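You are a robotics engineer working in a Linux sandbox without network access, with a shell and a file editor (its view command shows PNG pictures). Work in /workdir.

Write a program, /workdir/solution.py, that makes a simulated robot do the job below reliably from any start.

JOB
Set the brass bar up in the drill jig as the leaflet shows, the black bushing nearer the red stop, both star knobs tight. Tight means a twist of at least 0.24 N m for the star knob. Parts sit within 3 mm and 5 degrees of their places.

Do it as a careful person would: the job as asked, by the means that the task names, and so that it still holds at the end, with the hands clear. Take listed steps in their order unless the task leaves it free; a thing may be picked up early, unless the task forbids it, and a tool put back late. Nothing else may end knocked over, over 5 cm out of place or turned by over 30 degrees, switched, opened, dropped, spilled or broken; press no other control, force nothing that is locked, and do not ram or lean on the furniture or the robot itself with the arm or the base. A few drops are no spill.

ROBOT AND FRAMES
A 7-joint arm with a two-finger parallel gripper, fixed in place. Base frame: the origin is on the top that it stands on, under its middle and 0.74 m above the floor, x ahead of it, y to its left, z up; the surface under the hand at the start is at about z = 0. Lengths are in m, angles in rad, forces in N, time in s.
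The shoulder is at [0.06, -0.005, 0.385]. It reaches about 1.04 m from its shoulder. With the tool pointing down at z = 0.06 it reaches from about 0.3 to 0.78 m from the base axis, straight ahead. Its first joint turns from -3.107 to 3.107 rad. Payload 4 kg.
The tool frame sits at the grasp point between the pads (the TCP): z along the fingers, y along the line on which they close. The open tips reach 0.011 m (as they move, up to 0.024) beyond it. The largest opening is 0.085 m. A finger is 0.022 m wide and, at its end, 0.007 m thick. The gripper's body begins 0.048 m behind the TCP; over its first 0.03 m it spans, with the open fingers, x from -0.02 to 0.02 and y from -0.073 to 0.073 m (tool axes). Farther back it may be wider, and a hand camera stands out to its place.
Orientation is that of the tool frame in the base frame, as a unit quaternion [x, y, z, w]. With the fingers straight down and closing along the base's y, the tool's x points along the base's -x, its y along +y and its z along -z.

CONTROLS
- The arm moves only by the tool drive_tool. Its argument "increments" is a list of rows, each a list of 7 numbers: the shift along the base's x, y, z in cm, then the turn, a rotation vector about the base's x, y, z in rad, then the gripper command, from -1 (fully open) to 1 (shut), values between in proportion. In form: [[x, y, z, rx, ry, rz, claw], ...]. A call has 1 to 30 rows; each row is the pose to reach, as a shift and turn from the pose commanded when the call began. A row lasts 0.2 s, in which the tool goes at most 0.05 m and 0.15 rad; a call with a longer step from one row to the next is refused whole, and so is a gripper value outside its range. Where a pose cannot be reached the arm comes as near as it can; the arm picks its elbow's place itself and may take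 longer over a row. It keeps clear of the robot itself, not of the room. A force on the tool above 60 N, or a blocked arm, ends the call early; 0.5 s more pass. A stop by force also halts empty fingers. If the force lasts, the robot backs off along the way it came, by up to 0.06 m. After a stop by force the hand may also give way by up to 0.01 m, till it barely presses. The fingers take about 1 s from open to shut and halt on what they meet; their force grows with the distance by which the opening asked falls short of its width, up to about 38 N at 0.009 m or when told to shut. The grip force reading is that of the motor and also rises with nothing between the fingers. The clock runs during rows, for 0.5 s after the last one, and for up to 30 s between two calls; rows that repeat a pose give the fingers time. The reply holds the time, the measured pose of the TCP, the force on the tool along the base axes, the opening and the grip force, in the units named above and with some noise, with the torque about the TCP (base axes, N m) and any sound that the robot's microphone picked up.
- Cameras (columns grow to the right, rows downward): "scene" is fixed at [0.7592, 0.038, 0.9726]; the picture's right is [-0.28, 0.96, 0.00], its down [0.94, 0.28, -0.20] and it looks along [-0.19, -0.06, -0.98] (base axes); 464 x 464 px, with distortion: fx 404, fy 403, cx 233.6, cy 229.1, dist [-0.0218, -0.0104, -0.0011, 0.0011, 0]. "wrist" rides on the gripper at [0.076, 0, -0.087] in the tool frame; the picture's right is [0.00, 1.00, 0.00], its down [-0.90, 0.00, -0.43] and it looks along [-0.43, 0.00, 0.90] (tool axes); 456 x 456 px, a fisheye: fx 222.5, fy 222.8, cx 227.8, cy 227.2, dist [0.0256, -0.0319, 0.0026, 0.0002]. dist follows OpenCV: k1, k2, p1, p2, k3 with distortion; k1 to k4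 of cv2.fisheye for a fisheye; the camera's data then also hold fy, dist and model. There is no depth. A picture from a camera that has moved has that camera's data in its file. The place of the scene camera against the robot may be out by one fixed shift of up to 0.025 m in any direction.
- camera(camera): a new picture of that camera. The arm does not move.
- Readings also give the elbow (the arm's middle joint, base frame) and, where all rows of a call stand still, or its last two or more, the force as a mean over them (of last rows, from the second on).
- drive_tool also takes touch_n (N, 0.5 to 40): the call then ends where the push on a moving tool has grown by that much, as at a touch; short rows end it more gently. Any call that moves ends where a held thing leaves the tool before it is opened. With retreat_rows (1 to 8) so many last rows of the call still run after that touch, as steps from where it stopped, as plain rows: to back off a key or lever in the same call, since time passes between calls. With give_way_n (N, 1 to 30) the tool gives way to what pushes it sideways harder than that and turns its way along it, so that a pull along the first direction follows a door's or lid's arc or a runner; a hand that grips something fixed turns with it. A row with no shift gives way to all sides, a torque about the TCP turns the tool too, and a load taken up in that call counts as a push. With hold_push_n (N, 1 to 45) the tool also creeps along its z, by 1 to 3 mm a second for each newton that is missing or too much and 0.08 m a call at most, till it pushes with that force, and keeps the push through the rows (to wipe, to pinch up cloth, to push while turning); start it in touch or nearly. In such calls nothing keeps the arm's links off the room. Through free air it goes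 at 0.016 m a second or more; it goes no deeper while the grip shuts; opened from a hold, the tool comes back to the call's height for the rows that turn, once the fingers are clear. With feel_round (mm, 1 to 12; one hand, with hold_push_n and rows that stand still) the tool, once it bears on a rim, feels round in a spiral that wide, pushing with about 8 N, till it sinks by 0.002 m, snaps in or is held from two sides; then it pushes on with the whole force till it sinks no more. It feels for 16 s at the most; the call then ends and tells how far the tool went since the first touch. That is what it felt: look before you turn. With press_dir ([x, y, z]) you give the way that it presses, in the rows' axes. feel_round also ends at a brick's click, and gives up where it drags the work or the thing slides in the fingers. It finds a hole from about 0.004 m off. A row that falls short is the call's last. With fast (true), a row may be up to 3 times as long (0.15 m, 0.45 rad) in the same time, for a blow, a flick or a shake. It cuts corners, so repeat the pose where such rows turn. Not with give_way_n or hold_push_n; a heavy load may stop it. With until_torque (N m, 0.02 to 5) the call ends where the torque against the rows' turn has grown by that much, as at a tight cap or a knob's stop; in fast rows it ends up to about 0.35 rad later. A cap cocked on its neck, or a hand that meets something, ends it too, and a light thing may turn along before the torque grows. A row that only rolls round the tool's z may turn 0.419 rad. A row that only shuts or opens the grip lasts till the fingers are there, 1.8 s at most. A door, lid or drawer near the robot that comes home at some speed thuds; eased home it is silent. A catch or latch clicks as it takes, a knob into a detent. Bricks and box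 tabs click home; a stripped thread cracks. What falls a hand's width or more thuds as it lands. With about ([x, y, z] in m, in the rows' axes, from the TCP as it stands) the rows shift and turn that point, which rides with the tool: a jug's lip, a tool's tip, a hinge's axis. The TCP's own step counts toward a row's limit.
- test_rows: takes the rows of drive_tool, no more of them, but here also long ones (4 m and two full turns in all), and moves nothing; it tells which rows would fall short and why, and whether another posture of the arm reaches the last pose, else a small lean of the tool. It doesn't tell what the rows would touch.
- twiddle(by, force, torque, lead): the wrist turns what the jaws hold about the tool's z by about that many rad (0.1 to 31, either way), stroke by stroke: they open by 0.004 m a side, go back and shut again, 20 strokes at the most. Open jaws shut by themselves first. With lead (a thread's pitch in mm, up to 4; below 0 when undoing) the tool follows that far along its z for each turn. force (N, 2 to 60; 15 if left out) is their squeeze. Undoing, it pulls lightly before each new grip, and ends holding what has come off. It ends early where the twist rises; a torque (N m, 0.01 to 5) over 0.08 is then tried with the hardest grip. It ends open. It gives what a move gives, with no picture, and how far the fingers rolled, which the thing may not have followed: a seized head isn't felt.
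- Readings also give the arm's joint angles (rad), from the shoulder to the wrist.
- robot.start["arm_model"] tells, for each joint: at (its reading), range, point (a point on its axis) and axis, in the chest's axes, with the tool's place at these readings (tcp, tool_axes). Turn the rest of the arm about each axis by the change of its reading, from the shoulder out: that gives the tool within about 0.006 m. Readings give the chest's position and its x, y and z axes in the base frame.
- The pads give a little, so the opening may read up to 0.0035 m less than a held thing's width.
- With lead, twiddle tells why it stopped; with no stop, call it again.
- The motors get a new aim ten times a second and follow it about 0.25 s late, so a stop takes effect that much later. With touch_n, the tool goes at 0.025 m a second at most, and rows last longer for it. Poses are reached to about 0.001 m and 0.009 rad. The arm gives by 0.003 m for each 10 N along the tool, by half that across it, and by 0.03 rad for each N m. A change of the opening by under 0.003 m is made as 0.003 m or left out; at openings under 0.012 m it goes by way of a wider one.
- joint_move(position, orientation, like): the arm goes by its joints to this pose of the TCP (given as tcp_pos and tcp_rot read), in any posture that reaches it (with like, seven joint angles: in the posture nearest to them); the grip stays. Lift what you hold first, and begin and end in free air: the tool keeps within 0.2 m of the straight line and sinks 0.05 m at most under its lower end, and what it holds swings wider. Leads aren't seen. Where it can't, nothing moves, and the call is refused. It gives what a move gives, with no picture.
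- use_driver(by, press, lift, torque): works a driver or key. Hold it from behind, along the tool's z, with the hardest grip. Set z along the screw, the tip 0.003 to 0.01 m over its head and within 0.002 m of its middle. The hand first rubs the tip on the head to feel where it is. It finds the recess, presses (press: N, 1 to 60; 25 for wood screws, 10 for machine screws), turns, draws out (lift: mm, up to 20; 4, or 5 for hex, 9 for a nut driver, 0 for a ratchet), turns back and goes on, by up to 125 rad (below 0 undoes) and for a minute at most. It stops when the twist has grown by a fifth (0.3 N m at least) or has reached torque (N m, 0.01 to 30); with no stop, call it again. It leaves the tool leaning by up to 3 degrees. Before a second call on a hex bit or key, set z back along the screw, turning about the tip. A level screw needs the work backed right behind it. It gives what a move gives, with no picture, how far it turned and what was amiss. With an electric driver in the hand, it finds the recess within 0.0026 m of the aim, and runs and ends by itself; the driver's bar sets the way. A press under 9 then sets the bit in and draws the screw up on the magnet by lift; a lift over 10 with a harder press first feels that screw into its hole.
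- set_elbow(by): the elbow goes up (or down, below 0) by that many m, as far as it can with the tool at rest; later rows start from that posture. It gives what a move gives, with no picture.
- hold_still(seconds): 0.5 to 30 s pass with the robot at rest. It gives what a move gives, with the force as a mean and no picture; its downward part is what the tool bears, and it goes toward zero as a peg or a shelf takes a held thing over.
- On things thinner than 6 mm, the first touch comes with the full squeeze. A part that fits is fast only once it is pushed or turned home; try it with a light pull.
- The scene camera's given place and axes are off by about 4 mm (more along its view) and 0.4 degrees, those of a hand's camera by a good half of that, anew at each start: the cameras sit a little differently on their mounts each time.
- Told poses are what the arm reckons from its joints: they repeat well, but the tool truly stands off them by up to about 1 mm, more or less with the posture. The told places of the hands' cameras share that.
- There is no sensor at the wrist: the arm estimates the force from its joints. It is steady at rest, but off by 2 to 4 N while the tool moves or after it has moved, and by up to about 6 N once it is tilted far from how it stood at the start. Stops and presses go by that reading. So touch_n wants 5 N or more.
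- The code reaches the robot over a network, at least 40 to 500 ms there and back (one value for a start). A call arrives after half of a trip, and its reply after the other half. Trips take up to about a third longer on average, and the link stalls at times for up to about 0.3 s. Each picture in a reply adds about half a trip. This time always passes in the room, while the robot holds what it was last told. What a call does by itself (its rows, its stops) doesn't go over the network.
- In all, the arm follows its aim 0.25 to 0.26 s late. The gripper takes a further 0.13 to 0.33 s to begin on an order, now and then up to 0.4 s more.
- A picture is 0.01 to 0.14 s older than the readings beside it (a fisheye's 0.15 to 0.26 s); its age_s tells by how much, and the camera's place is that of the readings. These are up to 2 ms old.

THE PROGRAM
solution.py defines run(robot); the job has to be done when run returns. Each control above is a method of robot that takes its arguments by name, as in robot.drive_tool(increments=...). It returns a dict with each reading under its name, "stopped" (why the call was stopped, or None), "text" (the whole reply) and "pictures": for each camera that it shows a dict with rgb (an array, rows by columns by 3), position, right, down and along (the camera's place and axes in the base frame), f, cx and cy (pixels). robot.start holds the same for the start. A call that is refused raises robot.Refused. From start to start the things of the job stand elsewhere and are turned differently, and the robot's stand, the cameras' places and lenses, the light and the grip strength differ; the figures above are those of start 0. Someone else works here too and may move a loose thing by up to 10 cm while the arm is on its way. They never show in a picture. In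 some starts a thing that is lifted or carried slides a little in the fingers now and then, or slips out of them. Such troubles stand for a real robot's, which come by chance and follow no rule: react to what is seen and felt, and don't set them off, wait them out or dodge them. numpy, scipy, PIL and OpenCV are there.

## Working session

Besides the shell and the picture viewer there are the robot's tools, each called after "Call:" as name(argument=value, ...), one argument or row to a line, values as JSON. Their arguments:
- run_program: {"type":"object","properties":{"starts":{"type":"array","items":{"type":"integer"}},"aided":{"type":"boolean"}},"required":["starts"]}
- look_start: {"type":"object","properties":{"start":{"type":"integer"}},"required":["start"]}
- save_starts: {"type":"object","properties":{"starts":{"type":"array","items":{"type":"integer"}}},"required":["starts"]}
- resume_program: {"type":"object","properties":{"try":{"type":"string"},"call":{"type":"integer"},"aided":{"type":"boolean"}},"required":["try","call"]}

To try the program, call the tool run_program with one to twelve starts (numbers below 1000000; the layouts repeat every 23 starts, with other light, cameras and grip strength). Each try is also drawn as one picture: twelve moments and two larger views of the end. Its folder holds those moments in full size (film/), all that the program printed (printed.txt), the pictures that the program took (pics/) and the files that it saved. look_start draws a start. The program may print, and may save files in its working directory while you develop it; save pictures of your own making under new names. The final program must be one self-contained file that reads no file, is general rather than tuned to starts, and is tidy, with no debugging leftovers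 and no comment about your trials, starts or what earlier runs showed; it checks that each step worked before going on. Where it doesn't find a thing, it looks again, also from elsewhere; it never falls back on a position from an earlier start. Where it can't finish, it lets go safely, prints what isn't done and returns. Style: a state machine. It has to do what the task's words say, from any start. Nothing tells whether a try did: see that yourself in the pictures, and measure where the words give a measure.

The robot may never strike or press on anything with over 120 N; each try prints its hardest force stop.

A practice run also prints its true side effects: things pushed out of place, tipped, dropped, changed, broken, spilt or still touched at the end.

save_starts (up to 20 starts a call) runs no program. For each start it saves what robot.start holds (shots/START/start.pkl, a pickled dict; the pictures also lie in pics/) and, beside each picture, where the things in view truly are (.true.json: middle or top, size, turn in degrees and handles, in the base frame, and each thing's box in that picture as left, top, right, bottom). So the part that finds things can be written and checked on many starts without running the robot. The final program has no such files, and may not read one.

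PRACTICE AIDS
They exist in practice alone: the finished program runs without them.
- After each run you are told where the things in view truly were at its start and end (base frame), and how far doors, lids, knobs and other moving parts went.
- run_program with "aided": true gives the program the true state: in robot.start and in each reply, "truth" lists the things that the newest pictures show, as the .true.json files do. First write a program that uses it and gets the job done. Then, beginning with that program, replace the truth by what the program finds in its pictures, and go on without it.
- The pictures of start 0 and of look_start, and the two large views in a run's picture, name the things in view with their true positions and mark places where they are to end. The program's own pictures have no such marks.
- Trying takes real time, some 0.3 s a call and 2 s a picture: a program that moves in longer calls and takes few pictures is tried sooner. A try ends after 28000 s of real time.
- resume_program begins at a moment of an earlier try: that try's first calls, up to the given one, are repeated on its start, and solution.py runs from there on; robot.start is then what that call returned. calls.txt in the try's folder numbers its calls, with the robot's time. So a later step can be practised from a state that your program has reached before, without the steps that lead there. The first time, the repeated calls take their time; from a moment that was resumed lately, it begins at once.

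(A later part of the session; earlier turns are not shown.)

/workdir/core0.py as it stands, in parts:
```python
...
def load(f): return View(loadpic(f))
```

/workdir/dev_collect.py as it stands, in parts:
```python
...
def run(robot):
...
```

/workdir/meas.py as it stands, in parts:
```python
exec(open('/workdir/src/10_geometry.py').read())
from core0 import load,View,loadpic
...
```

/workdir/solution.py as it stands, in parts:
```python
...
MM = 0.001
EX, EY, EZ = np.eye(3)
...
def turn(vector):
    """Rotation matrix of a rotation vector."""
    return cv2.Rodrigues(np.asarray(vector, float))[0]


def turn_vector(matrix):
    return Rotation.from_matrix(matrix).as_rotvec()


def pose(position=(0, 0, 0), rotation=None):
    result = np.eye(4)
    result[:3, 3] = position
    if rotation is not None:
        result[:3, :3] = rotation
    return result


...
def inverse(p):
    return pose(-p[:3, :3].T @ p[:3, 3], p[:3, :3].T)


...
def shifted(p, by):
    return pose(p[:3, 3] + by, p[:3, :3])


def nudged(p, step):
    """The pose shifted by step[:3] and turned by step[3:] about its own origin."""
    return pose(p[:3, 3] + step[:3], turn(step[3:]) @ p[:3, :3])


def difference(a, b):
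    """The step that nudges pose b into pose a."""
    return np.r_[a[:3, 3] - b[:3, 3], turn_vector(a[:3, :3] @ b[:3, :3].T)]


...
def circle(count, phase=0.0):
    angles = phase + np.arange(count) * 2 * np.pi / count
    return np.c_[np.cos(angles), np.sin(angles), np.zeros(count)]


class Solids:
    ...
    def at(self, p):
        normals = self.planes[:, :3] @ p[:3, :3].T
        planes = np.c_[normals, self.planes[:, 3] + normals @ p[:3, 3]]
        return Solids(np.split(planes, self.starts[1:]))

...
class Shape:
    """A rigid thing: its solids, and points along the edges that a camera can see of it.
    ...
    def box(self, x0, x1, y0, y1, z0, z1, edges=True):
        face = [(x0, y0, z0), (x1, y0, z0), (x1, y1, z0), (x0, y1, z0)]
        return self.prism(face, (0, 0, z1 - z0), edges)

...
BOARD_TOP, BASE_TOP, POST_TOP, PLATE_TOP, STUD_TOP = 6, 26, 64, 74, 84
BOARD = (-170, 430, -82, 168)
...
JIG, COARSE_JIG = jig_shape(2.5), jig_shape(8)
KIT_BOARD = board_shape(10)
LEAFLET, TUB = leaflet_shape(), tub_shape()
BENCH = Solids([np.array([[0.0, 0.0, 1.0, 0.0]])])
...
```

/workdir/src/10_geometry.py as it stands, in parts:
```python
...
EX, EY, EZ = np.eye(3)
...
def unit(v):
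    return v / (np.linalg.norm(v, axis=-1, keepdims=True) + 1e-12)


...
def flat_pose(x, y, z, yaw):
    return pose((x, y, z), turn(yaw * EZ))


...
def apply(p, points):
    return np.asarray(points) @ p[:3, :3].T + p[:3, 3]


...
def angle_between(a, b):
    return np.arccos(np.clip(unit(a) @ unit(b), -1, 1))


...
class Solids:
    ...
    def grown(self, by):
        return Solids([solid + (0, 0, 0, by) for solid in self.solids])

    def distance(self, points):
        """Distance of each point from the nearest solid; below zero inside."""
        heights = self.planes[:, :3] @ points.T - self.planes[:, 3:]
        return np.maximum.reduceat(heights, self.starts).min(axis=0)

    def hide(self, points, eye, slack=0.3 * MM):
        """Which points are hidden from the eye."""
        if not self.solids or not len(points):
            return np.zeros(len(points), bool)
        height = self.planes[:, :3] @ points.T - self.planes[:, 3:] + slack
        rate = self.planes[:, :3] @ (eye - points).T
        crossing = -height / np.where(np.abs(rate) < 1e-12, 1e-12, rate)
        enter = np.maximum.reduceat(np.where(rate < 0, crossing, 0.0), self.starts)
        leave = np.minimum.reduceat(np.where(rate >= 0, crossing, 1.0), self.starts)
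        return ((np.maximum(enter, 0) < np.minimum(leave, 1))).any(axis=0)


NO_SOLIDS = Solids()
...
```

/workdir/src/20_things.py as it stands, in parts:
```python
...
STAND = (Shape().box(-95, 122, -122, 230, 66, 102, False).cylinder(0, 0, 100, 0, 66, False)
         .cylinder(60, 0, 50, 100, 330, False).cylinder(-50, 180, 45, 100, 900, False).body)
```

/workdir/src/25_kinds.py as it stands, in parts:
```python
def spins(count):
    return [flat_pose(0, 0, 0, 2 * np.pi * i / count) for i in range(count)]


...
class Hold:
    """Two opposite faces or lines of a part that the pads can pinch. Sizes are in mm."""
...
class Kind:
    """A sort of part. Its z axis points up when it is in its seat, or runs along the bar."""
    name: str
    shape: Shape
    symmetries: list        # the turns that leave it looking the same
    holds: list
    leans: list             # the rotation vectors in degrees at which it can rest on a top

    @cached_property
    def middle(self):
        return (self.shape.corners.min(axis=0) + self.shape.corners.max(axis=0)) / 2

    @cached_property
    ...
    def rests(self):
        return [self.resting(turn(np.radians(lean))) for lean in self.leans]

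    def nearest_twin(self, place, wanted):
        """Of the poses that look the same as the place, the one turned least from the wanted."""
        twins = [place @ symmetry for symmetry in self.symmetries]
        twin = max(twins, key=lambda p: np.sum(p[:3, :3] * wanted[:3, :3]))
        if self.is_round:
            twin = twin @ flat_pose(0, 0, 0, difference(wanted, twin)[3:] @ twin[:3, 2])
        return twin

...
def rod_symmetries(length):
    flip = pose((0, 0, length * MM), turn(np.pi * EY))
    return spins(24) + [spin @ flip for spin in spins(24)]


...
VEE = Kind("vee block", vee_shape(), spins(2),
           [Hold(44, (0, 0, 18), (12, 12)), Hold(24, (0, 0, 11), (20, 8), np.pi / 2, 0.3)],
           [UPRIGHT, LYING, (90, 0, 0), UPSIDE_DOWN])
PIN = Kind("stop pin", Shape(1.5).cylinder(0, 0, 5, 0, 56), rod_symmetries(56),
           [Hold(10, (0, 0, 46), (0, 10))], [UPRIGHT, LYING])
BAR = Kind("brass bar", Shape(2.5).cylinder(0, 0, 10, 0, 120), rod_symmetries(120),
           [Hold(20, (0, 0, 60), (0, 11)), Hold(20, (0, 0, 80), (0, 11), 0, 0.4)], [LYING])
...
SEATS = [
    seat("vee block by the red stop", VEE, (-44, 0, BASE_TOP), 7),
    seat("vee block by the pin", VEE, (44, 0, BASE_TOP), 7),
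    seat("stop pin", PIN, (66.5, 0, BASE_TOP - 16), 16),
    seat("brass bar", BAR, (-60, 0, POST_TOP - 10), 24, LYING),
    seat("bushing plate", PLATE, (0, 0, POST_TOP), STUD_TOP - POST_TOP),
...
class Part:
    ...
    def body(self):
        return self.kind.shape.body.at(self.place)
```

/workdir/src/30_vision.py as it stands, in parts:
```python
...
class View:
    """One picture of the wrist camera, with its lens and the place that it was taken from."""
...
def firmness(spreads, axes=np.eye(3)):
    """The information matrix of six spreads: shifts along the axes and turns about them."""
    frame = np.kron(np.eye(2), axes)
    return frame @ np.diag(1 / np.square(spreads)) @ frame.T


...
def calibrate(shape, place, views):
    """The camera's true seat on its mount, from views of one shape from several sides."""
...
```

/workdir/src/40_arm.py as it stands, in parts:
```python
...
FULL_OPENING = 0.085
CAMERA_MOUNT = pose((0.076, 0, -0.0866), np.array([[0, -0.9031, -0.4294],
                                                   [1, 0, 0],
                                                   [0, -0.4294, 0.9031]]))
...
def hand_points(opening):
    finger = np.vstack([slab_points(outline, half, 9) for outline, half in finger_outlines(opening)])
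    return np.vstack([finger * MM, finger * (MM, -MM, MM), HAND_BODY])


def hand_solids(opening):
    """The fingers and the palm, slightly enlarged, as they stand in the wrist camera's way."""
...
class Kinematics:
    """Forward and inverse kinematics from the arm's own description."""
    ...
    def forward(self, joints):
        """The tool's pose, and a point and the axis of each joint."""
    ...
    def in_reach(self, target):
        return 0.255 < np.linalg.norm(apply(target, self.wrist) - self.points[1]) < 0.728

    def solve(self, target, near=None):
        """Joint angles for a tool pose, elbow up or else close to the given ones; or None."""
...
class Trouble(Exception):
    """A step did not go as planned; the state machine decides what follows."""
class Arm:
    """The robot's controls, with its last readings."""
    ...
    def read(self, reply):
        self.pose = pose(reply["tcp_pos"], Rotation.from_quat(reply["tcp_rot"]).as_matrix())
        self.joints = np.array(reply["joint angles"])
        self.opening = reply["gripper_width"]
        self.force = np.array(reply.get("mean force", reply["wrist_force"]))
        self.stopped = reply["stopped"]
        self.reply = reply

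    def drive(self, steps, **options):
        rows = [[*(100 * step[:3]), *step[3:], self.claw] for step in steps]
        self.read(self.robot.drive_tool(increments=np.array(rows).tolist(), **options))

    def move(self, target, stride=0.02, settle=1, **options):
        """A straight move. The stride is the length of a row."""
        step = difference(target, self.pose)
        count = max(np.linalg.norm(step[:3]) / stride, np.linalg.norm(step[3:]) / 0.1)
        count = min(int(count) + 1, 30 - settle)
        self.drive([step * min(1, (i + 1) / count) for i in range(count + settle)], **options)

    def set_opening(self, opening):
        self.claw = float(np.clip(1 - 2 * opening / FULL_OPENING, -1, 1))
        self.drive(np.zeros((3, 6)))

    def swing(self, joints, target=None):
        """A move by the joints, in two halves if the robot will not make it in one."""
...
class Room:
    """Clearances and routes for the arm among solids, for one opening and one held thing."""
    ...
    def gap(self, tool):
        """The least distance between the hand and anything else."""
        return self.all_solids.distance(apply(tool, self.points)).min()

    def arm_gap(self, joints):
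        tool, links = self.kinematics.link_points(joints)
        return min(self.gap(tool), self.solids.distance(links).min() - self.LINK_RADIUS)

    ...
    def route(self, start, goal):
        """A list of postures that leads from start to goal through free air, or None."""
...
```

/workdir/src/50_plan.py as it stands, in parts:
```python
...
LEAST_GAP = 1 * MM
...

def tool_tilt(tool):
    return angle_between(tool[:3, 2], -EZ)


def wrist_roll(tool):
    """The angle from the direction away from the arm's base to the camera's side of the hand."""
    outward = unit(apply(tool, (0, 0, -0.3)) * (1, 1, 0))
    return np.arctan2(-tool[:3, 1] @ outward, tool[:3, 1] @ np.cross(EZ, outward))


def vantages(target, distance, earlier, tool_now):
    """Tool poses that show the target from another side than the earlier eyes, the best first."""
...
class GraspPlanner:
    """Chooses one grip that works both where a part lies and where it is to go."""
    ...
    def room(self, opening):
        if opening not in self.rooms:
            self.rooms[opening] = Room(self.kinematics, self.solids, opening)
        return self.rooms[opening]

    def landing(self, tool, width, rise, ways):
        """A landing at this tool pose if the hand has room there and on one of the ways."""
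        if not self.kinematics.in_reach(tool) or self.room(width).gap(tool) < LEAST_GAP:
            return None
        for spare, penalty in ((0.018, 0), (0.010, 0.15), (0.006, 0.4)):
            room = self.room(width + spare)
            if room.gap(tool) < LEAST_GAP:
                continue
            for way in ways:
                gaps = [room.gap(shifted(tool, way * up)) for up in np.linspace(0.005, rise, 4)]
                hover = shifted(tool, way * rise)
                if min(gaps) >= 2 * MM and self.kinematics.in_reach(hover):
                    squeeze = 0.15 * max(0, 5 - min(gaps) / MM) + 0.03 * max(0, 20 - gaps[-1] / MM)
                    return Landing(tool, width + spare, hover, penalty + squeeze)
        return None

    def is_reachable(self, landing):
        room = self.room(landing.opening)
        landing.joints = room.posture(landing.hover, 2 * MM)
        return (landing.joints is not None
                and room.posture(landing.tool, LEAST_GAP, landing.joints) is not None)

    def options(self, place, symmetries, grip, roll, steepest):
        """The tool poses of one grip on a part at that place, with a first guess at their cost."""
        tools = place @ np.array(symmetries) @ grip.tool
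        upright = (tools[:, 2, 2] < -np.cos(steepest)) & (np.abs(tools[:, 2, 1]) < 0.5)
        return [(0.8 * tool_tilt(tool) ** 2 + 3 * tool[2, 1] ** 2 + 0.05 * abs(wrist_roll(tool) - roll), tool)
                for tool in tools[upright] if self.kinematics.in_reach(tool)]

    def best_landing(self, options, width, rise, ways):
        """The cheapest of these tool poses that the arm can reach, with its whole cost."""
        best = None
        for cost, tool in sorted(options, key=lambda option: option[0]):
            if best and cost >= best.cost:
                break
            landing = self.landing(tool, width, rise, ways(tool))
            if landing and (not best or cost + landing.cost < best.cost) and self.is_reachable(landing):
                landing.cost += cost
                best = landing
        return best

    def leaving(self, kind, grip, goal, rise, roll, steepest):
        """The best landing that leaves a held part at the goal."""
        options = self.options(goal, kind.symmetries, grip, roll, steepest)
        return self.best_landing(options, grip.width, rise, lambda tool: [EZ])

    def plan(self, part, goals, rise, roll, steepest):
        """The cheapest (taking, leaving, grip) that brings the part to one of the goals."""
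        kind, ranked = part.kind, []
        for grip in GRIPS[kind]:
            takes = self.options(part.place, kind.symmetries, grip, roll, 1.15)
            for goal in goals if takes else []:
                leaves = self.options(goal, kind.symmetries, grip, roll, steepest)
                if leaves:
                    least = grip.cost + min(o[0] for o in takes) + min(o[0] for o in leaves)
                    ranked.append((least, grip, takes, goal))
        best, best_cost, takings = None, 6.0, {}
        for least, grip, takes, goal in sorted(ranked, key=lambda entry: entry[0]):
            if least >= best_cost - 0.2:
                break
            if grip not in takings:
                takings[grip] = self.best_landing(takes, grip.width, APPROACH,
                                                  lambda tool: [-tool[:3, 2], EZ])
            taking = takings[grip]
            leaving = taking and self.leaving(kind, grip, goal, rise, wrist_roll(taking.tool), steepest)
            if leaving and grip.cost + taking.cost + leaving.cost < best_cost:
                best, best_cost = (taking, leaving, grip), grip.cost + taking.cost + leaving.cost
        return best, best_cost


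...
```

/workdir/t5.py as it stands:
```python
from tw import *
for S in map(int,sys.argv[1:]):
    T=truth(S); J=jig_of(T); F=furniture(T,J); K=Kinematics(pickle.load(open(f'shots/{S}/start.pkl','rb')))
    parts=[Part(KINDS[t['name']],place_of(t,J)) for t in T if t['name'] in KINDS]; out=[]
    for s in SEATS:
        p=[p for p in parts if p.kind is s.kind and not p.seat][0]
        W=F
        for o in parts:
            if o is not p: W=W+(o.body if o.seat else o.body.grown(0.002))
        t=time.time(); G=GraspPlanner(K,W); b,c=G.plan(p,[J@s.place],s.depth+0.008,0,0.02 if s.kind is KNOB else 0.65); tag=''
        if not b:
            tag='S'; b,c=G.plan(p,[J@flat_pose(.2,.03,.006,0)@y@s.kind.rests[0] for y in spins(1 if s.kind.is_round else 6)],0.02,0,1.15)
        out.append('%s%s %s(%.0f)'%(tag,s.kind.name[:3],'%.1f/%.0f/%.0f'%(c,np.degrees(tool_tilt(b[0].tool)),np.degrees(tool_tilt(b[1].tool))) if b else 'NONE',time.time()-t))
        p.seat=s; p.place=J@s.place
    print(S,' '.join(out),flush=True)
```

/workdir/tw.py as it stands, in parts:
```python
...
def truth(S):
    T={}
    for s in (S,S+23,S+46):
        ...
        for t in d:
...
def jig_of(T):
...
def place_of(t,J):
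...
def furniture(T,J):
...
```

```bash
cd /workdir; python - <<'EOF'
s=open('src/50_plan.py').read()
s=s.replace('''def tool_tilt(tool):
    return angle_between(tool[:3, 2], -EZ)


def wrist_roll(tool):
    """The angle from the direction away from the arm's base to the camera's side of the hand."""
    outward = unit(apply(tool, (0, 0, -0.3)) * (1, 1, 0))
    return np.arctan2(-tool[:3, 1] @ outward, tool[:3, 1] @ np.cross(EZ, outward))
''','''def tool_tilt(tool):
    return np.arccos(np.clip(-tool[..., 2, 2], -1, 1))


def wrist_roll(tool):
    """The angle from the direction away from the arm's base to the camera's side of the hand."""
    x, y = (tool[..., :2, 3] - 0.3 * tool[..., :2, 2]).T
    closing_x, closing_y = tool[..., :2, 1].T
    return np.arctan2(closing_x * x + closing_y * y, closing_x * y - closing_y * x)
''')
a=s.index("    def options(self"); b=s.index("    def leaving(")
s=s[:a]+'''    def options(self, place, symmetries, grip, roll, steepest):
        """The tool poses of one grip on a part at that place, and a first guess at their cost."""
        tools = place @ symmetries @ grip.tool
        tools = tools[(tool_tilt(tools) < steepest) & (np.abs(tools[:, 2, 1]) < 0.5)
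                      & self.kinematics.in_reach(tools)]
        costs = 0.8 * tool_tilt(tools) ** 2 + 3 * tools[:, 2, 1] ** 2
        costs += 0.05 * np.abs(wrist_roll(tools) - roll)
        return tools[costs.argsort()], np.sort(costs)

    def best_landing(self, options, width, rise, ways):
        """The cheapest of these tool poses that the arm can reach, with its whole cost."""
        best = None
        for tool, cost in zip(*options):
            if best and cost >= best.cost - 0.05:
                break
            landing = self.landing(tool, width, rise, ways(tool))
            if landing and (not best or cost + landing.cost < best.cost) and self.is_reachable(landing):
                landing.cost += cost
                best = landing
        return best

'''+s[b:]
s=s.replace('''            for goal in goals if takes else []:
                leaves = self.options(goal, kind.symmetries, grip, roll, steepest)
                if leaves:
                    least = grip.cost + min(o[0] for o in takes) + min(o[0] for o in leaves)
                    ranked.append((least, grip, takes, goal))
''','''            for goal in goals if len(takes[1]) else []:
                leaves = self.options(goal, kind.symmetries, grip, roll, steepest)
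                if len(leaves[1]):
                    ranked.append((grip.cost + takes[1][0] + leaves[1][0], grip, takes, goal))
''')
s=s.replace('''        if not self.kinematics.in_reach(tool) or self.room(width).gap(tool) < LEAST_GAP:''','''        if self.room(width).gap(tool) < LEAST_GAP:''')
open('src/50_plan.py','w').write(s)
s=open('src/40_arm.py').read()
s=s.replace('''        return 0.255 < np.linalg.norm(apply(target, self.wrist) - self.points[1]) < 0.728''','''        wrist = target[..., :3, :3] @ self.wrist + target[..., :3, 3]
        stretch = np.linalg.norm(wrist - self.points[1], axis=-1)
        return (stretch > 0.255) & (stretch < 0.728)''')
s=s.replace('''        return self.all_solids.distance(apply(tool, self.points)).min()''','''        points = apply(tool, self.points)
        return self.all_solids.distance(points).min()''')
open('src/40_arm.py','w').write(s)
s=open('src/25_kinds.py').read()
s=s.replace("    return [flat_pose(0, 0, 0, 2 * np.pi * i / count) for i in range(count)]","    return np.array([flat_pose(0, 0, 0, 2 * np.pi * i / count) for i in range(count)])")
s=s.replace("    return spins(24) + [spin @ flip for spin in spins(24)]","    return np.vstack([spins(24), spins(24) @ flip])")
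s=s.replace("    symmetries: list        #","    symmetries: np.ndarray  #")
s=s.replace("Hold(44, (0, 0, 18), (12, 12))","Hold(44, (0, 0, 19), (10, 9))")
s=s.replace("Hold(10, (0, 0, 46), (0, 10))","Hold(10, (0, 0, 46), (0, 8))")
open('src/25_kinds.py','w').write(s)
EOF
cat > t6.py <<'EOF'
from tw import *
K=Kinematics(pickle.load(open(f'shots/0/start.pkl','rb')))
q=np.array([0.3,0.7,0,1.6,0,0.8,0]); 
for q7 in(0,1,-1): q[6]=q7; print(q7,wrist_roll(K.forward(q)[0]), K.forward(q)[0][:3,0])
print(len(hand_points(.05)))
for S in(4,14,20,22):
    T=truth(S); J=jig_of(T)
    print(S,[(t['centre'],t['yaw'],t['tilt']) for t in T if t['name']=='vee block'])
import cProfile
T=truth(0); J=jig_of(T); F=furniture(T,J); p=[Part(BAR,place_of(t,J)) for t in T if t['name']=='brass bar'][0]; s=SEATS[3]
print(len(F.planes),len(STAND.planes))
cProfile.run("GraspPlanner(K,F).plan(p,[J@s.place],s.depth+0.008,0,0.65)",sort='tottime')
EOF
python t6.py | head -28
```

```text
0 0.02964206528940244 [0.95 0.3  0.04]
1 1.0293014800420583 [0.27 0.96 0.02]
-1 -0.9700396821876374 [ 0.76 -0.64  0.02]
834
4 [([0.207, 0.222, 0.015], 6.0, 0), ([0.135, 0.067, 0.019], 39.0, 11)]
14 [([0.096, -0.311, 0.018], -11.0, 21), ([0.066, -0.152, 0.015], 42.0, 0)]
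20 [([0.214, 0.203, 0.015], -114.0, 0), ([0.149, 0.086, 0.018], 139.0, 15)]
22 [([0.26, -0.127, 0.018], 50.0, 15), ([0.167, -0.099, 0.015], 25.0, 0)]
99 48
         563866 function calls in 16.726 seconds

   Ordered by: internal time

   ncalls  tottime  percall  cumtime  percall filename:lineno(function)
     2920    5.719    0.002    5.719    0.002 {method 'reduceat' of 'numpy.ufunc' objects}
     2920    5.563    0.002   11.565    0.004 10_geometry.py:89(distance)
     2628    0.785    0.000   12.702    0.005 40_arm.py:197(gap)
    10577    0.698    0.000    0.698    0.000 {Rodrigues}
    16712    0.447    0.000    0.447    0.000 {method 'reduce' of 'numpy.ufunc' objects}
     1511    0.416    0.000    1.482    0.001 40_arm.py:87(forward)
    13643    0.351    0.000    0.360    0.000 10_geometry.py:43(apply)
     1073    0.262    0.000    0.795    0.001 10_geometry.py:23(turn_vector)
      292    0.212    0.001    2.796    0.010 40_arm.py:101(solve)
     2412    0.169    0.000    0.493    0.000 50_plan.py:117(options)
    14251    0.148    0.000    0.200    0.000 _twodim_base_impl.py:176(eye)
     3214    0.124    0.000    0.225    0.000 40_arm.py:96(in_reach)
     1073    0.121    0.000    0.165    0.000 _linalg.py:1689(svd)
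     1073    0.116    0.000    0.213    0.000 numeric.py:2373(isclose)
```

```bash
cd /workdir; python - <<'EOF'
s=open('src/10_geometry.py').read()
s=s.replace('''    def hide(self, points''','''    def gap(self, points):
        """The least distance of any of the points."""
        low, high = points.min(axis=0), points.max(axis=0)
        normals, offsets = self.planes[:, :3], self.planes[:, 3]
        bounds = np.maximum.reduceat(np.minimum(normals * low, normals * high).sum(axis=1) - offsets,
                                     self.starts)
        least = np.inf
        for i in bounds.argsort():
            if bounds[i] >= least:
                break
            solid = self.solids[i]
            least = min(least, (solid[:, :3] @ points.T - solid[:, 3:]).max(axis=0).min())
        return least

    def hide(self, points''')
open('src/10_geometry.py','w').write(s)
s=open('src/40_arm.py').read()
s=s.replace('''        points = apply(tool, self.points)
        return self.all_solids.distance(points).min()''','''        return self.all_solids.gap(apply(tool, self.points))''')
s=s.replace("self.solids.distance(links).min()","self.solids.gap(links)")
open('src/40_arm.py','w').write(s)
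EOF
export OMP_NUM_THREADS=1 OPENBLAS_NUM_THREADS=1; python t6.py | sed -n '10,20p'; (timeout 550 python t5.py $(seq 0 11) > /tmp/o1 & timeout 550 python t5.py $(seq 12 22) > /tmp/o2; wait); cat /tmp/o1 /tmp/o2
```

```text
         643663 function calls in 4.168 seconds

   Ordered by: internal time

   ncalls  tottime  percall  cumtime  percall filename:lineno(function)
    10577    0.585    0.000    0.585    0.000 {Rodrigues}
    39094    0.505    0.000    0.505    0.000 {method 'reduce' of 'numpy.ufunc' objects}
     2920    0.440    0.000    0.961    0.000 10_geometry.py:94(gap)
     1511    0.338    0.000    1.213    0.001 40_arm.py:87(forward)
     1073    0.209    0.000    0.633    0.001 10_geometry.py:23(turn_vector)
    13643    0.192    0.000    0.199    0.000 10_geometry.py:43(apply)
0 vee 0.3/12/0(0) vee 0.1/10/10(0) sto 0.4/0/0(1) bra 0.9/10/10(6) bus 0.2/0/0(0) bla 0.3/0/0(0) gol 0.4/0/0(1) sta 0.1/0/0(0) sta 0.0/0/0(0)
1 vee 0.2/0/0(0) vee 0.4/20/20(0) sto 0.4/0/0(1) bra 0.9/11/10(5) bus 0.3/0/0(0) bla 0.3/0/0(0) gol 0.4/0/0(1) Ssta 0.4/20/20(1) sta 0.0/0/0(0)
2 vee 0.2/0/0(0) vee 0.3/20/20(0) sto 0.4/0/0(1) bra 1.6/18/10(7) bus 0.3/0/0(0) bla 0.5/10/10(2) gol 0.4/0/0(1) Ssta 0.2/20/20(1) sta 1.3/63/0(0)
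3 vee 0.2/0/0(0) vee 0.1/0/0(0) sto 0.4/0/0(2) bra 0.9/10/10(6) bus 0.3/5/0(0) bla 0.3/0/0(1) gol 0.7/10/10(1) sta 0.0/0/0(0) sta 0.0/0/0(0)
4 vee 0.5/20/20(0) Svee 2.4/59/60(1) sto 0.4/0/0(2) bra 0.9/10/10(5) bus 0.4/7/10(0) bla 0.5/10/10(1) gol 0.7/10/10(2) Ssta 1.1/40/50(1) Ssta 0.0/0/0(1)
5 vee 0.2/0/0(0) vee 0.3/19/10(0) sto 0.4/0/0(1) bra 2.1/25/20(2) bus 0.3/0/0(0) bla 0.3/0/0(1) gol 0.7/10/10(2) Ssta 0.0/0/0(3) sta 0.0/0/0(0)
6 vee 0.2/0/0(0) vee 0.1/0/0(0) sto 0.4/0/0(2) bra 0.9/10/10(7) bus 0.3/5/0(0) bla 0.3/0/0(1) gol 0.4/0/0(1) Ssta 1.0/3/60(1) Ssta 0.4/20/20(1)
7 vee 0.2/10/10(0) vee 0.1/0/0(0) sto 0.4/0/0(2) bra 0.9/10/10(5) bus 0.2/0/0(0) bla 0.3/0/0(1) gol 0.7/10/10(1) sta 0.0/0/0(0) sta 0.0/0/0(0)
8 vee 0.2/10/10(0) vee 0.1/10/10(0) sto 0.4/0/0(2) bra 0.9/10/10(6) bus 0.3/5/0(0) bla 0.3/0/0(0) gol 0.4/0/0(1) sta 0.0/0/0(0) Ssta 0.1/10/10(1)
9 vee 0.2/10/10(0) vee 0.1/0/0(0) sto 0.4/0/0(2) bra 1.2/15/10(10) bus 0.3/0/0(0) bla 0.5/10/10(1) gol 0.4/0/0(1) Ssta 0.2/20/20(1) sta 0.0/0/0(0)
10 vee 0.2/10/10(0) vee 0.1/0/0(0) sto 0.4/0/0(2) bra 0.9/10/10(3) bus 0.3/0/0(0) bla 0.5/10/10(1) gol 0.9/20/20(1) Ssta 0.1/10/10(1) sta 0.0/0/0(0)
11 vee 0.2/0/0(0) vee 0.4/26/20(0) sto 0.4/0/0(1) Sbra NONE(4) bus 0.3/0/0(0) bla 0.3/0/0(1) gol 0.7/10/10(1) sta 0.0/0/0(0) sta 0.0/0/0(0)
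12 vee 0.3/10/10(0) vee 0.1/0/0(0) sto 0.4/0/0(1) bra 0.9/10/10(5) bus 0.3/0/0(0) bla 0.3/0/0(1) gol 0.4/0/0(1) sta 0.1/0/0(0) sta 0.0/0/0(0)
13 vee 0.5/20/20(0) vee 0.2/12/0(0) sto 0.4/0/0(2) bra 0.9/10/10(5) bus 0.3/0/0(0) bla 0.3/0/0(1) gol 0.6/10/10(1) sta 0.0/0/0(0) sta 0.0/0/0(0)
14 vee 0.7/21/0(0) Svee 1.9/50/50(3) sto 0.4/0/0(2) bra 0.9/10/10(6) bus 0.3/0/0(0) bla 0.3/0/0(0) gol 0.4/0/0(1) sta 0.0/0/0(0) sta 0.1/0/0(0)
15 vee 0.3/11/0(0) vee 0.1/0/0(0) sto 0.4/0/0(1) bra 0.9/10/10(6) bus 0.3/0/0(0) bla 0.5/10/10(1) gol 0.4/0/0(1) Ssta 0.3/20/20(1) sta 0.3/0/0(0)
16 vee 0.2/7/10(0) vee 0.3/20/20(0) sto 0.4/0/0(2) bra 1.0/10/10(7) bus 0.3/5/0(0) Sbla 1.6/30/60(1) gol 0.4/0/0(1) sta 0.0/0/0(0) sta 1.0/0/0(1)
17 vee 0.2/0/0(0) vee 0.1/10/10(0) sto 0.4/0/0(1) bra 1.1/18/10(2) bus 0.3/4/0(0) bla 0.3/0/0(0) gol 0.4/0/0(1) sta 0.0/0/0(0) Ssta 0.1/10/10(1)
18 vee 0.2/0/0(0) vee 0.1/0/0(0) sto 0.4/0/0(1) bra 1.6/18/10(4) bus 0.2/0/0(0) bla 0.5/10/10(1) gol 0.9/20/20(2) sta 0.0/0/0(0) sta 0.0/0/0(0)
19 vee 0.5/20/20(0) vee 0.1/0/0(0) sto 0.4/0/0(2) bra 1.3/10/10(5) bus 0.3/0/0(0) bla 0.3/0/0(0) gol 0.9/20/20(1) sta 0.0/0/0(0) sta 0.0/0/0(0)
20 vee 0.6/20/20(0) Svee NONE(1) sto 0.4/0/0(1) bra 0.9/10/10(4) bus 0.5/10/10(0) bla 0.5/10/10(1) gol 0.6/10/10(1) sta 0.4/0/0(0) Ssta 0.0/0/0(1)
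21 vee 0.2/0/0(0) vee 0.1/0/0(0) sto 0.4/0/0(2) bra 0.9/4/10(9) bus 0.3/0/0(0) bla 0.8/20/20(2) Sgol NONE(0) sta 0.0/0/0(0) sta 0.3/0/0(0)
22 vee 0.6/35/20(1) vee 0.5/30/30(0) sto 0.4/0/0(1) bra 1.1/10/10(11) bus 0.2/0/0(0) bla 0.5/10/10(1) gol 0.4/0/0(1) Ssta 1.2/30/60(1) sta 0.0/0/0(0)
```

```bash
cd /workdir; cat > src/60_job.py <<'EOF'


# ---------------------------------------------------------------- the job

HOVER_GAP = 0.008       # between a held part and what it is to go onto, for the last look
TOUCH = 8.0             # N
TWIST = 0.4             # N m
THREAD_PITCH = 1.25     # mm


class Job:
    """The state machine. Each state is a method that returns the next state, or None."""

    def __init__(self, robot):
        self.robot = robot
        self.arm = Arm(robot)
        self.correction = np.eye(4)
        self.camera_shift = (apply(self.arm.pose, CAMERA_MOUNT[:3, 3])
                             - robot.start["pictures"]["wrist"]["position"])
        self.jig = None
        self.furniture = NO_SOLIDS
        self.parts = []
        self.seat = self.part = None
        self.held = None        # the held part's pose in the tool frame
        self.views = []

    # ------------------------------------------------------------ moving and looking

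    def surroundings(self, without=None, margin=0.0):
        solids = (JIG.body + KIT_BOARD.body).at(self.jig) + self.furniture.grown(4 * margin)
        for part in self.parts:
            if part is not without:
                solids += part.body.grown(0 if part.seat else margin)
        return solids

    def obstacles(self, without=None):
        return BENCH + self.surroundings(without, 2 * MM)

    def room(self):
        if self.held is None:
            return Room(self.arm.kinematics, self.obstacles(), self.arm.opening)
        return Room(self.arm.kinematics, self.obstacles(self.part), self.arm.opening,
                    apply(self.held, self.part.kind.skin))

    def travel(self, joints, tool, room=None):
        """Goes to a posture through free air; False if there is no way."""
        way = (room or self.room()).route(self.arm.joints, joints)
        for posture in way or []:
            self.arm.swing(posture, tool if posture is joints else None)
            if self.arm.stopped:
                raise Trouble(f"a move was stopped: {self.arm.stopped}")
        return way is not None

    def look(self):
        self.arm.rest()
        picture = self.robot.camera(camera="wrist")["pictures"]["wrist"]
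        picture = {**picture, "position": picture["position"] + self.camera_shift}
        return View(picture, self.correction, hand_solids(self.arm.opening).at(self.arm.pose))

    def look_at(self, target, distance, earlier=(), without=None):
        """A view of the target from a new side."""
        room, screens = self.room(), self.surroundings(without) + STAND
        around = target + 0.012 * np.vstack([circle(4), EZ])
        around = around[screens.distance(around) > 0]
        for tool in vantages(target, distance, [view.eye for view in earlier], self.arm.pose):
            if not self.arm.kinematics.in_reach(tool):
                continue
            if screens.hide(around, apply(tool, CAMERA_MOUNT[:3, 3])).sum() > 1:
                continue
            joints = room.posture(tool, 0.022)
            if joints is not None and self.travel(joints, tool, room):
                return self.look()
        raise Trouble("found no place to look from")

    # ------------------------------------------------------------ states

    def calibrate_camera(self):
        views, middle = [], apply(self.jig, (0, 0, BASE_TOP * MM))
        for distance in (0.24, 0.19, 0.16, 0.19):
            views.append(self.look_at(middle + 0.02 * EZ, distance, views))
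        self.correction, self.jig = calibrate(JIG, self.jig, views)
        log("calibration", fmt(self.correction), fmt(self.jig))
        return self.choose

    def choose(self):
        empty = [seat for seat in SEATS if not any(part.seat is seat for part in self.parts)]
        if not empty:
            return None
        self.seat = empty[0]
        loose = [part for part in self.parts if part.kind is self.seat.kind and not part.seat]
        self.part = min(loose, key=lambda part: np.linalg.norm(part.middle[:2] - self.arm.pose[:2, 3]))
        log("==", self.seat.name)
        return self.inspect

    def inspect(self):
        part = self.part
        self.arm.set_opening(FULL_OPENING)
        self.views = []
        for _ in range(2):
            self.views.append(self.look_at(part.middle, 0.15 + part.kind.radius / 2, self.views, part))
        part.place, score = self.identify(part)
        log("inspect", fmt(part.place), round(score, 2))
        return self.plan

    def plan(self):
        part, seat = self.part, self.seat
        planner = GraspPlanner(self.arm.kinematics, self.obstacles(part))
        roll = wrist_roll(self.arm.pose)
        steepest = 0.02 if part.kind is KNOB else 0.65
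        best, cost = planner.plan(part, [self.jig @ seat.place], seat.depth + HOVER_GAP, roll, steepest)
        self.direct = best is not None
        if best is None:
            goals = [self.jig @ flat_pose(.2, .03, .006, 0) @ y @ part.kind.rests[0]
                     for y in spins(1 if part.kind.is_round else 6)]
            best, cost = planner.plan(part, goals, 0.02, roll, 1.15)
        if best is None:
            raise Trouble(f"found no way to take the {part.kind.name}")
        self.taking, self.leaving, self.grip = best
        log("plan", round(cost, 2), "direct", self.direct, "open", self.taking.opening, "grip", fmt(inverse(self.grip.tool)))
        return self.pick

    def pick(self):
        part, taking, arm = self.part, self.taking, self.arm
        grasp = inverse(part.place) @ taking.tool
        arm.set_opening(taking.opening)
        if not self.travel(taking.joints, taking.hover):
            raise Trouble(f"found no way to the {part.kind.name}")
        view = self.look()
        others = self.surroundings(part)
        place, score = fit(part.kind.shape, part.place, [view], others, firmness([0.003, 0.003, 0.0001, 0.001, 0.001, 0.02]))
        log("hover", difference(place, part.place) * 1000, round(score, 2))
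        part.place = part.kind.nearest_twin(place, part.place)
        arm.reach(shifted(part.place @ grasp, 0.012 * unit((taking.hover - taking.tool)[:3, 3])), touch_n=TOUCH)
        arm.reach(part.place @ grasp, touch_n=TOUCH)
        log("at grasp", difference(arm.pose, part.place @ grasp) * 1000, arm.stopped, arm.force)
        self.look()
        before = arm.pose
        arm.set_opening(0)
        log("closed", arm.opening, arm.reply["grip_force"], arm.force, difference(arm.pose, before) * 1000)
        self.held = inverse(before) @ part.place
        arm.move(shifted(arm.pose, 0.015 * EZ), stride=0.005)
        log("lift", arm.opening, arm.force, arm.stopped)
        arm.move(shifted(arm.pose, (taking.hover - taking.tool)[:3, 3] * 0.7))
        self.check_held(self.look())
        return self.align if self.direct else self.set_down

    def check_held(self, view):
        kind, tool = self.part.kind, view.told @ inverse(CAMERA_MOUNT)
        prior = firmness([0.0007, 0.002, 0.0007, 0.01, 0.02, 0.01], tool[:3, :3])
        place, score = fit(kind.shape, tool @ self.held, [view], NO_SOLIDS, prior)
        held = kind.nearest_twin(inverse(tool) @ place, self.held)
        log("held", difference(held, self.held) * 1000, round(score, 2), self.arm.opening)
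        view.note = (kind.name, tool @ held)
        self.held = held

    def align(self):
        arm, kind, seat = self.arm, self.part.kind, self.seat
        goal = kind.nearest_twin(self.jig @ seat.place, self.leaving.tool @ self.held)
        hover = shifted(goal, (seat.depth + HOVER_GAP) * EZ) @ inverse(self.held)
        high = shifted(hover, 0.025 * EZ)
        joints = arm.kinematics.solve(high, self.leaving.joints)
        if joints is None or not self.travel(joints, high):
            raise Trouble("found no way to the jig")
        arm.reach(hover, touch_n=TOUCH)
        for _ in range(4):
            view = self.look()
            self.check_held(view)
            tool = view.told @ inverse(CAMERA_MOUNT)
            screens = kind.shape.body.at(tool @ self.held)
            for part in self.parts:
                if part.seat:
                    screens += part.body
            jig, score = fit(JIG, self.jig, [view], screens, firmness([0.003] * 3 + [0.002, 0.002, 0.004]))
            goal = kind.nearest_twin(jig @ seat.place, tool @ self.held)
            step = difference(shifted(goal, (seat.depth + HOVER_GAP) * EZ) @ inverse(self.held), tool)
            log("jig", difference(jig, self.jig) * 1000, round(score, 2), "step", step * 1000, "tool", difference(tool, arm.pose)[:3] * 1000)
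            target = nudged(arm.pose, step)
            self.seated_tool = shifted(target, -(seat.depth + HOVER_GAP) * EZ)
            if np.linalg.norm(step[:2]) < 0.3 * MM and np.linalg.norm(step[3:]) < 0.01:
                break
            arm.reach(target)
        return self.insert

    def insert(self):
        arm, seat = self.arm, self.seat
        arm.reach(shifted(self.seated_tool, (seat.depth + 0.003) * EZ))
        arm.move(shifted(self.seated_tool, -0.003 * EZ), stride=0.0015, touch_n=TOUCH)
        log("down", difference(arm.pose, self.seated_tool) * 1000, arm.force, arm.stopped, arm.reply["text"][-300:])
        self.look()
        if arm.pose[2, 3] - self.seated_tool[2, 3] > 0.0015 and seat.kind is not KNOB:
            arm.drive(np.zeros((3, 6)), hold_push_n=15, feel_round=3, press_dir=[0, 0, -1])
            log("feel", difference(arm.pose, self.seated_tool) * 1000, arm.force, arm.stopped, arm.reply["text"][-300:])
        return self.tighten if seat.kind is KNOB else self.release

    def tighten(self):
        arm = self.arm
        for _ in range(4):
            arm.read(self.robot.twiddle(by=20, force=20, torque=TWIST, lead=THREAD_PITCH))
            log("twiddle", difference(arm.pose, self.seated_tool) * 1000, arm.reply["text"])
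            arm.claw = 1 - 2 * arm.opening / FULL_OPENING
            self.look()
            if arm.stopped:
                break
        return self.release

    def release(self):
        arm, part = self.arm, self.part
        arm.set_opening(self.leaving.opening)
        self.held = None
        arm.move(shifted(arm.pose, 0.045 * EZ), stride=0.008)
        view = self.look()
        goal = self.jig @ self.seat.place
        place, score = fit(part.kind.shape, goal, [view], self.surroundings(part), LEVEL)
        log("seated", difference(part.kind.nearest_twin(place, goal), goal) * 1000, round(score, 2))
        part.place, part.seat = goal, self.seat
        return self.choose

    def set_down(self):
        arm, part = self.arm, self.part
        high = shifted(self.leaving.tool, 0.035 * EZ)
        joints = arm.kinematics.solve(high, self.leaving.joints)
        if joints is None or not self.travel(joints, high):
            raise Trouble("found no way to a free spot")
        arm.move(shifted(self.leaving.tool, -0.004 * EZ), stride=0.003, touch_n=6)
        log("set down", difference(arm.pose, self.leaving.tool) * 1000, arm.force, arm.stopped)
        part.place = arm.pose @ self.held
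        arm.set_opening(self.leaving.opening)
        self.held = None
        arm.move(shifted(arm.pose, 0.045 * EZ), stride=0.008)
        return self.inspect
EOF
python - <<'EOF'
s=open('src/40_arm.py').read()
s=s.replace('''    def set_opening(self''','''    def reach(self, target, **options):
        """A straight move, then small ones for what is still missing."""
        self.move(target, **options)
        for _ in range(2):
            error = difference(target, self.pose)
            if self.stopped or np.linalg.norm(error[:3]) < 0.25 * MM and np.linalg.norm(error[3:]) < 0.005:
                break
            self.move(target, **options)
            log("   reach", error * 1000, "->", difference(target, self.pose) * 1000)

    def rest(self):
        self.read(self.robot.hold_still(seconds=0.5))

    def set_opening(self''')
open('src/40_arm.py','w').write(s)
EOF
cat > dev_aided.py <<'EOF'


import pickle, time, traceback
np.set_printoptions(precision=1, suppress=True, linewidth=200)
def fmt(p): return '%s %s'%(np.round(p[:3,3]*1000,1),np.round(np.degrees(turn_vector(p[:3,:3])),1))
KINDS={s.kind.name:s.kind for s in SEATS}
REC=dict(views=[],calls=[],lines=[]); CLOCK=[0]
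def log(*a):
    line='%d|%.0f '%(len(REC['calls']),CLOCK[0])+' '.join(str(x) for x in a); REC['lines'].append(line)
class Proxy:
    def __init__(s,r): s.r=r; s.start=r.start; s.Refused=r.Refused; s.truth={}; s.note(r.start)
    def note(s,r):
        CLOCK[0]=r.get('time',CLOCK[0])
        if r.get('truth') is not None:
            s.last=r['truth']
            for t in r['truth']:
                if 'centre' in t: s.truth[(t['name'],tuple(t['centre']))]=t
    def __getattr__(s,n):
        def f(**k):
            r=getattr(s.r,n)(**k); s.note(r); REC['calls'].append((n,k,{a:b for a,b in r.items() if a!='pictures'})); return r
        return f
def place_of(t,J):
    k=KINDS[t['name']]; c=np.array(t['centre']); R=turn(np.radians(t['yaw'])*EZ)
    if t['tilt']>40: R=R@turn(np.radians(t['tilt'])*EX)
    elif t['tilt']>1:
        x,y,_=apply(inverse(J),c)/MM; d=np.abs([x-BOARD[0],x-BOARD[1],y-BOARD[2],y-BOARD[3]]); out=J[:3,:3]@[-EX,EX,-EY,EY][d.argmin()]
        if k is BAR: out=R[:,0]*np.sign(R[:,0]@out)
        R=turn(np.radians(t['tilt'])*np.cross(EZ,out))@R
    if k is BAR: R=R@turn(np.pi/2*EY)
    return pose(c-R@k.middle,R)
class Aided(Job):
    def begin(self):
        T=list(self.robot.truth.values()); d={t['name']:t for t in T}; pin=d['stop pin']
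        J=self.jig=flat_pose(*pin['centre'][:2],0,np.radians(pin['yaw']))@pose((-.395,-.083,0))
        t=d.get('drill jig leaflet')
        self.furniture=TUB.body.at(J@pose((.635,.063,0)))+(LEAFLET.body.at(flat_pose(*t['centre'][:2],0,np.radians(t['yaw']))) if t else Shape().box(-200,500,200,500,0,270,False).body.at(J))
        self.parts=[Part(KINDS[t['name']],place_of(t,J)) for t in T if t['name'] in KINDS]
        return self.calibrate_camera
    def look(self):
        v=super().look(); v.state=self.state; v.call=len(REC['calls']); v.tool=self.arm.pose; v.opening=self.arm.opening; v.truth=self.robot.last
        v.jig=self.jig; v.held=self.held; v.part=self.part and (self.part.kind.name,self.part.place); v.seated=[(p.kind.name,p.place) for p in self.parts if p.seat]
        REC['views'].append(v); return v
    def identify(self,part):
        T=[t for t in self.robot.last if t['name']==part.kind.name]; t=min(T,key=lambda t:np.linalg.norm(t['centre']-part.middle)); log(t)
        P=place_of(t,self.jig); starts=[P]
        if t['tilt']>40: starts=[shifted(y@pose(P[:3,3]-t['centre'],P[:3,:3])@z,t['centre']) for y in spins(12) for z in (np.eye(4),flat_pose(0,0,0,np.pi/6))]
        p,s=max((fit(part.kind.shape,P,self.views,self.surroundings(part),spreads=WIDE_FIT) for P in starts),key=lambda r:r[1])
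        log('free fit',apply(p,part.kind.middle)*1000,fmt(p))
        if t['tilt']==0:
            R=part.kind.nearest_twin(p,P)[:3,:3]; up=R.T@EZ; i=np.abs(up).argmax()
            if part.kind is BAR: up=unit(up*(1,1,0))
            else: up=np.eye(3)[i]*np.sign(up[i])
            R=turn(np.cross(R@up,EZ))@R; p=pose(apply(p,part.kind.middle)-R@part.kind.middle,R)
            p,s=fit(part.kind.shape,p,self.views,self.surroundings(part),firmness([.02,.02,.02,.0005,.0005,.5]))
        return p,s
def run(robot):
    job=Aided(Proxy(robot)); state=job.begin
    try:
        while state: job.state=state.__name__; state=state()
    except Exception: log(traceback.format_exc())
    for v in REC['views']:
        v.__dict__.pop('edge_maps',None); v.image=np.clip(v.image+0.5,0,255).astype(np.uint8); v.hand=v.hand.solids
    REC['views']=[v.__dict__ for v in REC['views']]; REC['start']={k:v for k,v in robot.start.items() if k!='pictures'}
    pickle.dump(REC,open('data.pkl','wb')); open('log.txt','w').write('\n'.join(REC['lines'])+'\n'); print(REC['lines'][-1][-300:])
EOF
cat src/[0-9]*.py dev_aided.py > solution.py; python -c "import solution"
```

```text
(no output)
```

Call:
run_program(
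  starts=[0],
  aided=true,
)

```text
start 0: the program ran to its end; ended at 271 s after 191 calls; force stops 0; side effects: none; picture: runs/009_start0/film.png
truly, at the start (base frame, m): vee block middle [0.323, -0.179, 0.02], turned 122.0 degrees; vee block middle [0.296, -0.045, 0.021], turned -23.0 degrees; stop pin middle [0.661, 0.294, 0.034], turned 45.0 degrees; brass bar middle [0.402, 0.206, 0.01], turned -159.0 degrees; bushing plate middle [0.575, 0.041, 0.011], turned 61.0 degrees; black drill bushing middle [0.759, 0.028, 0.011], turned 159.0 degrees; gold drill bushing middle [0.72, 0.296, 0.011], turned -47.0 degrees; star knob middle [0.637, 0.135, 0.019], turned -94.0 degrees; star knob middle [0.609, 0.201, 0.019], turned -179.0 degrees; jig base middle [0.441, -0.044, 0.045], turned 45.0 degrees; jig kit board middle [0.502, 0.078, 0.011], turned 45.0 degrees
truly, at the end (base frame, m): vee block middle [0.472, -0.012, 0.041], turned 45.0 degrees; vee block middle [0.409, -0.076, 0.041], turned 45.0 degrees; stop pin middle [0.488, 0.003, 0.04], turned -32.0 degrees; brass bar middle [0.402, 0.206, 0.01], turned -159.0 degrees; bushing plate middle [0.575, 0.041, 0.011], turned 61.0 degrees; black drill bushing middle [0.759, 0.028, 0.011], turned 159.0 degrees; gold drill bushing middle [0.72, 0.296, 0.011], turned -47.0 degrees; star knob middle [0.637, 0.135, 0.019], turned -94.0 degrees; star knob middle [0.609, 0.201, 0.019], turned -179.0 degrees; jig kit board middle [0.502, 0.078, 0.011], turned 45.0 degrees; jig base middle [0.441, -0.044, 0.045], turned 45.0 degrees; drill jig leaflet middle [0.286, 0.293, 0.133], turned 45.0 degrees
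on.py", line 1312, in run
    while state: job.state=state.__name__; state=state()
                                                 ~~~~~^^
  File "solution.py", line 1140, in plan
    raise Trouble(f"found no way to take the {part.kind.name}")
<run_path>.Trouble: found no way to take the brass bar
```

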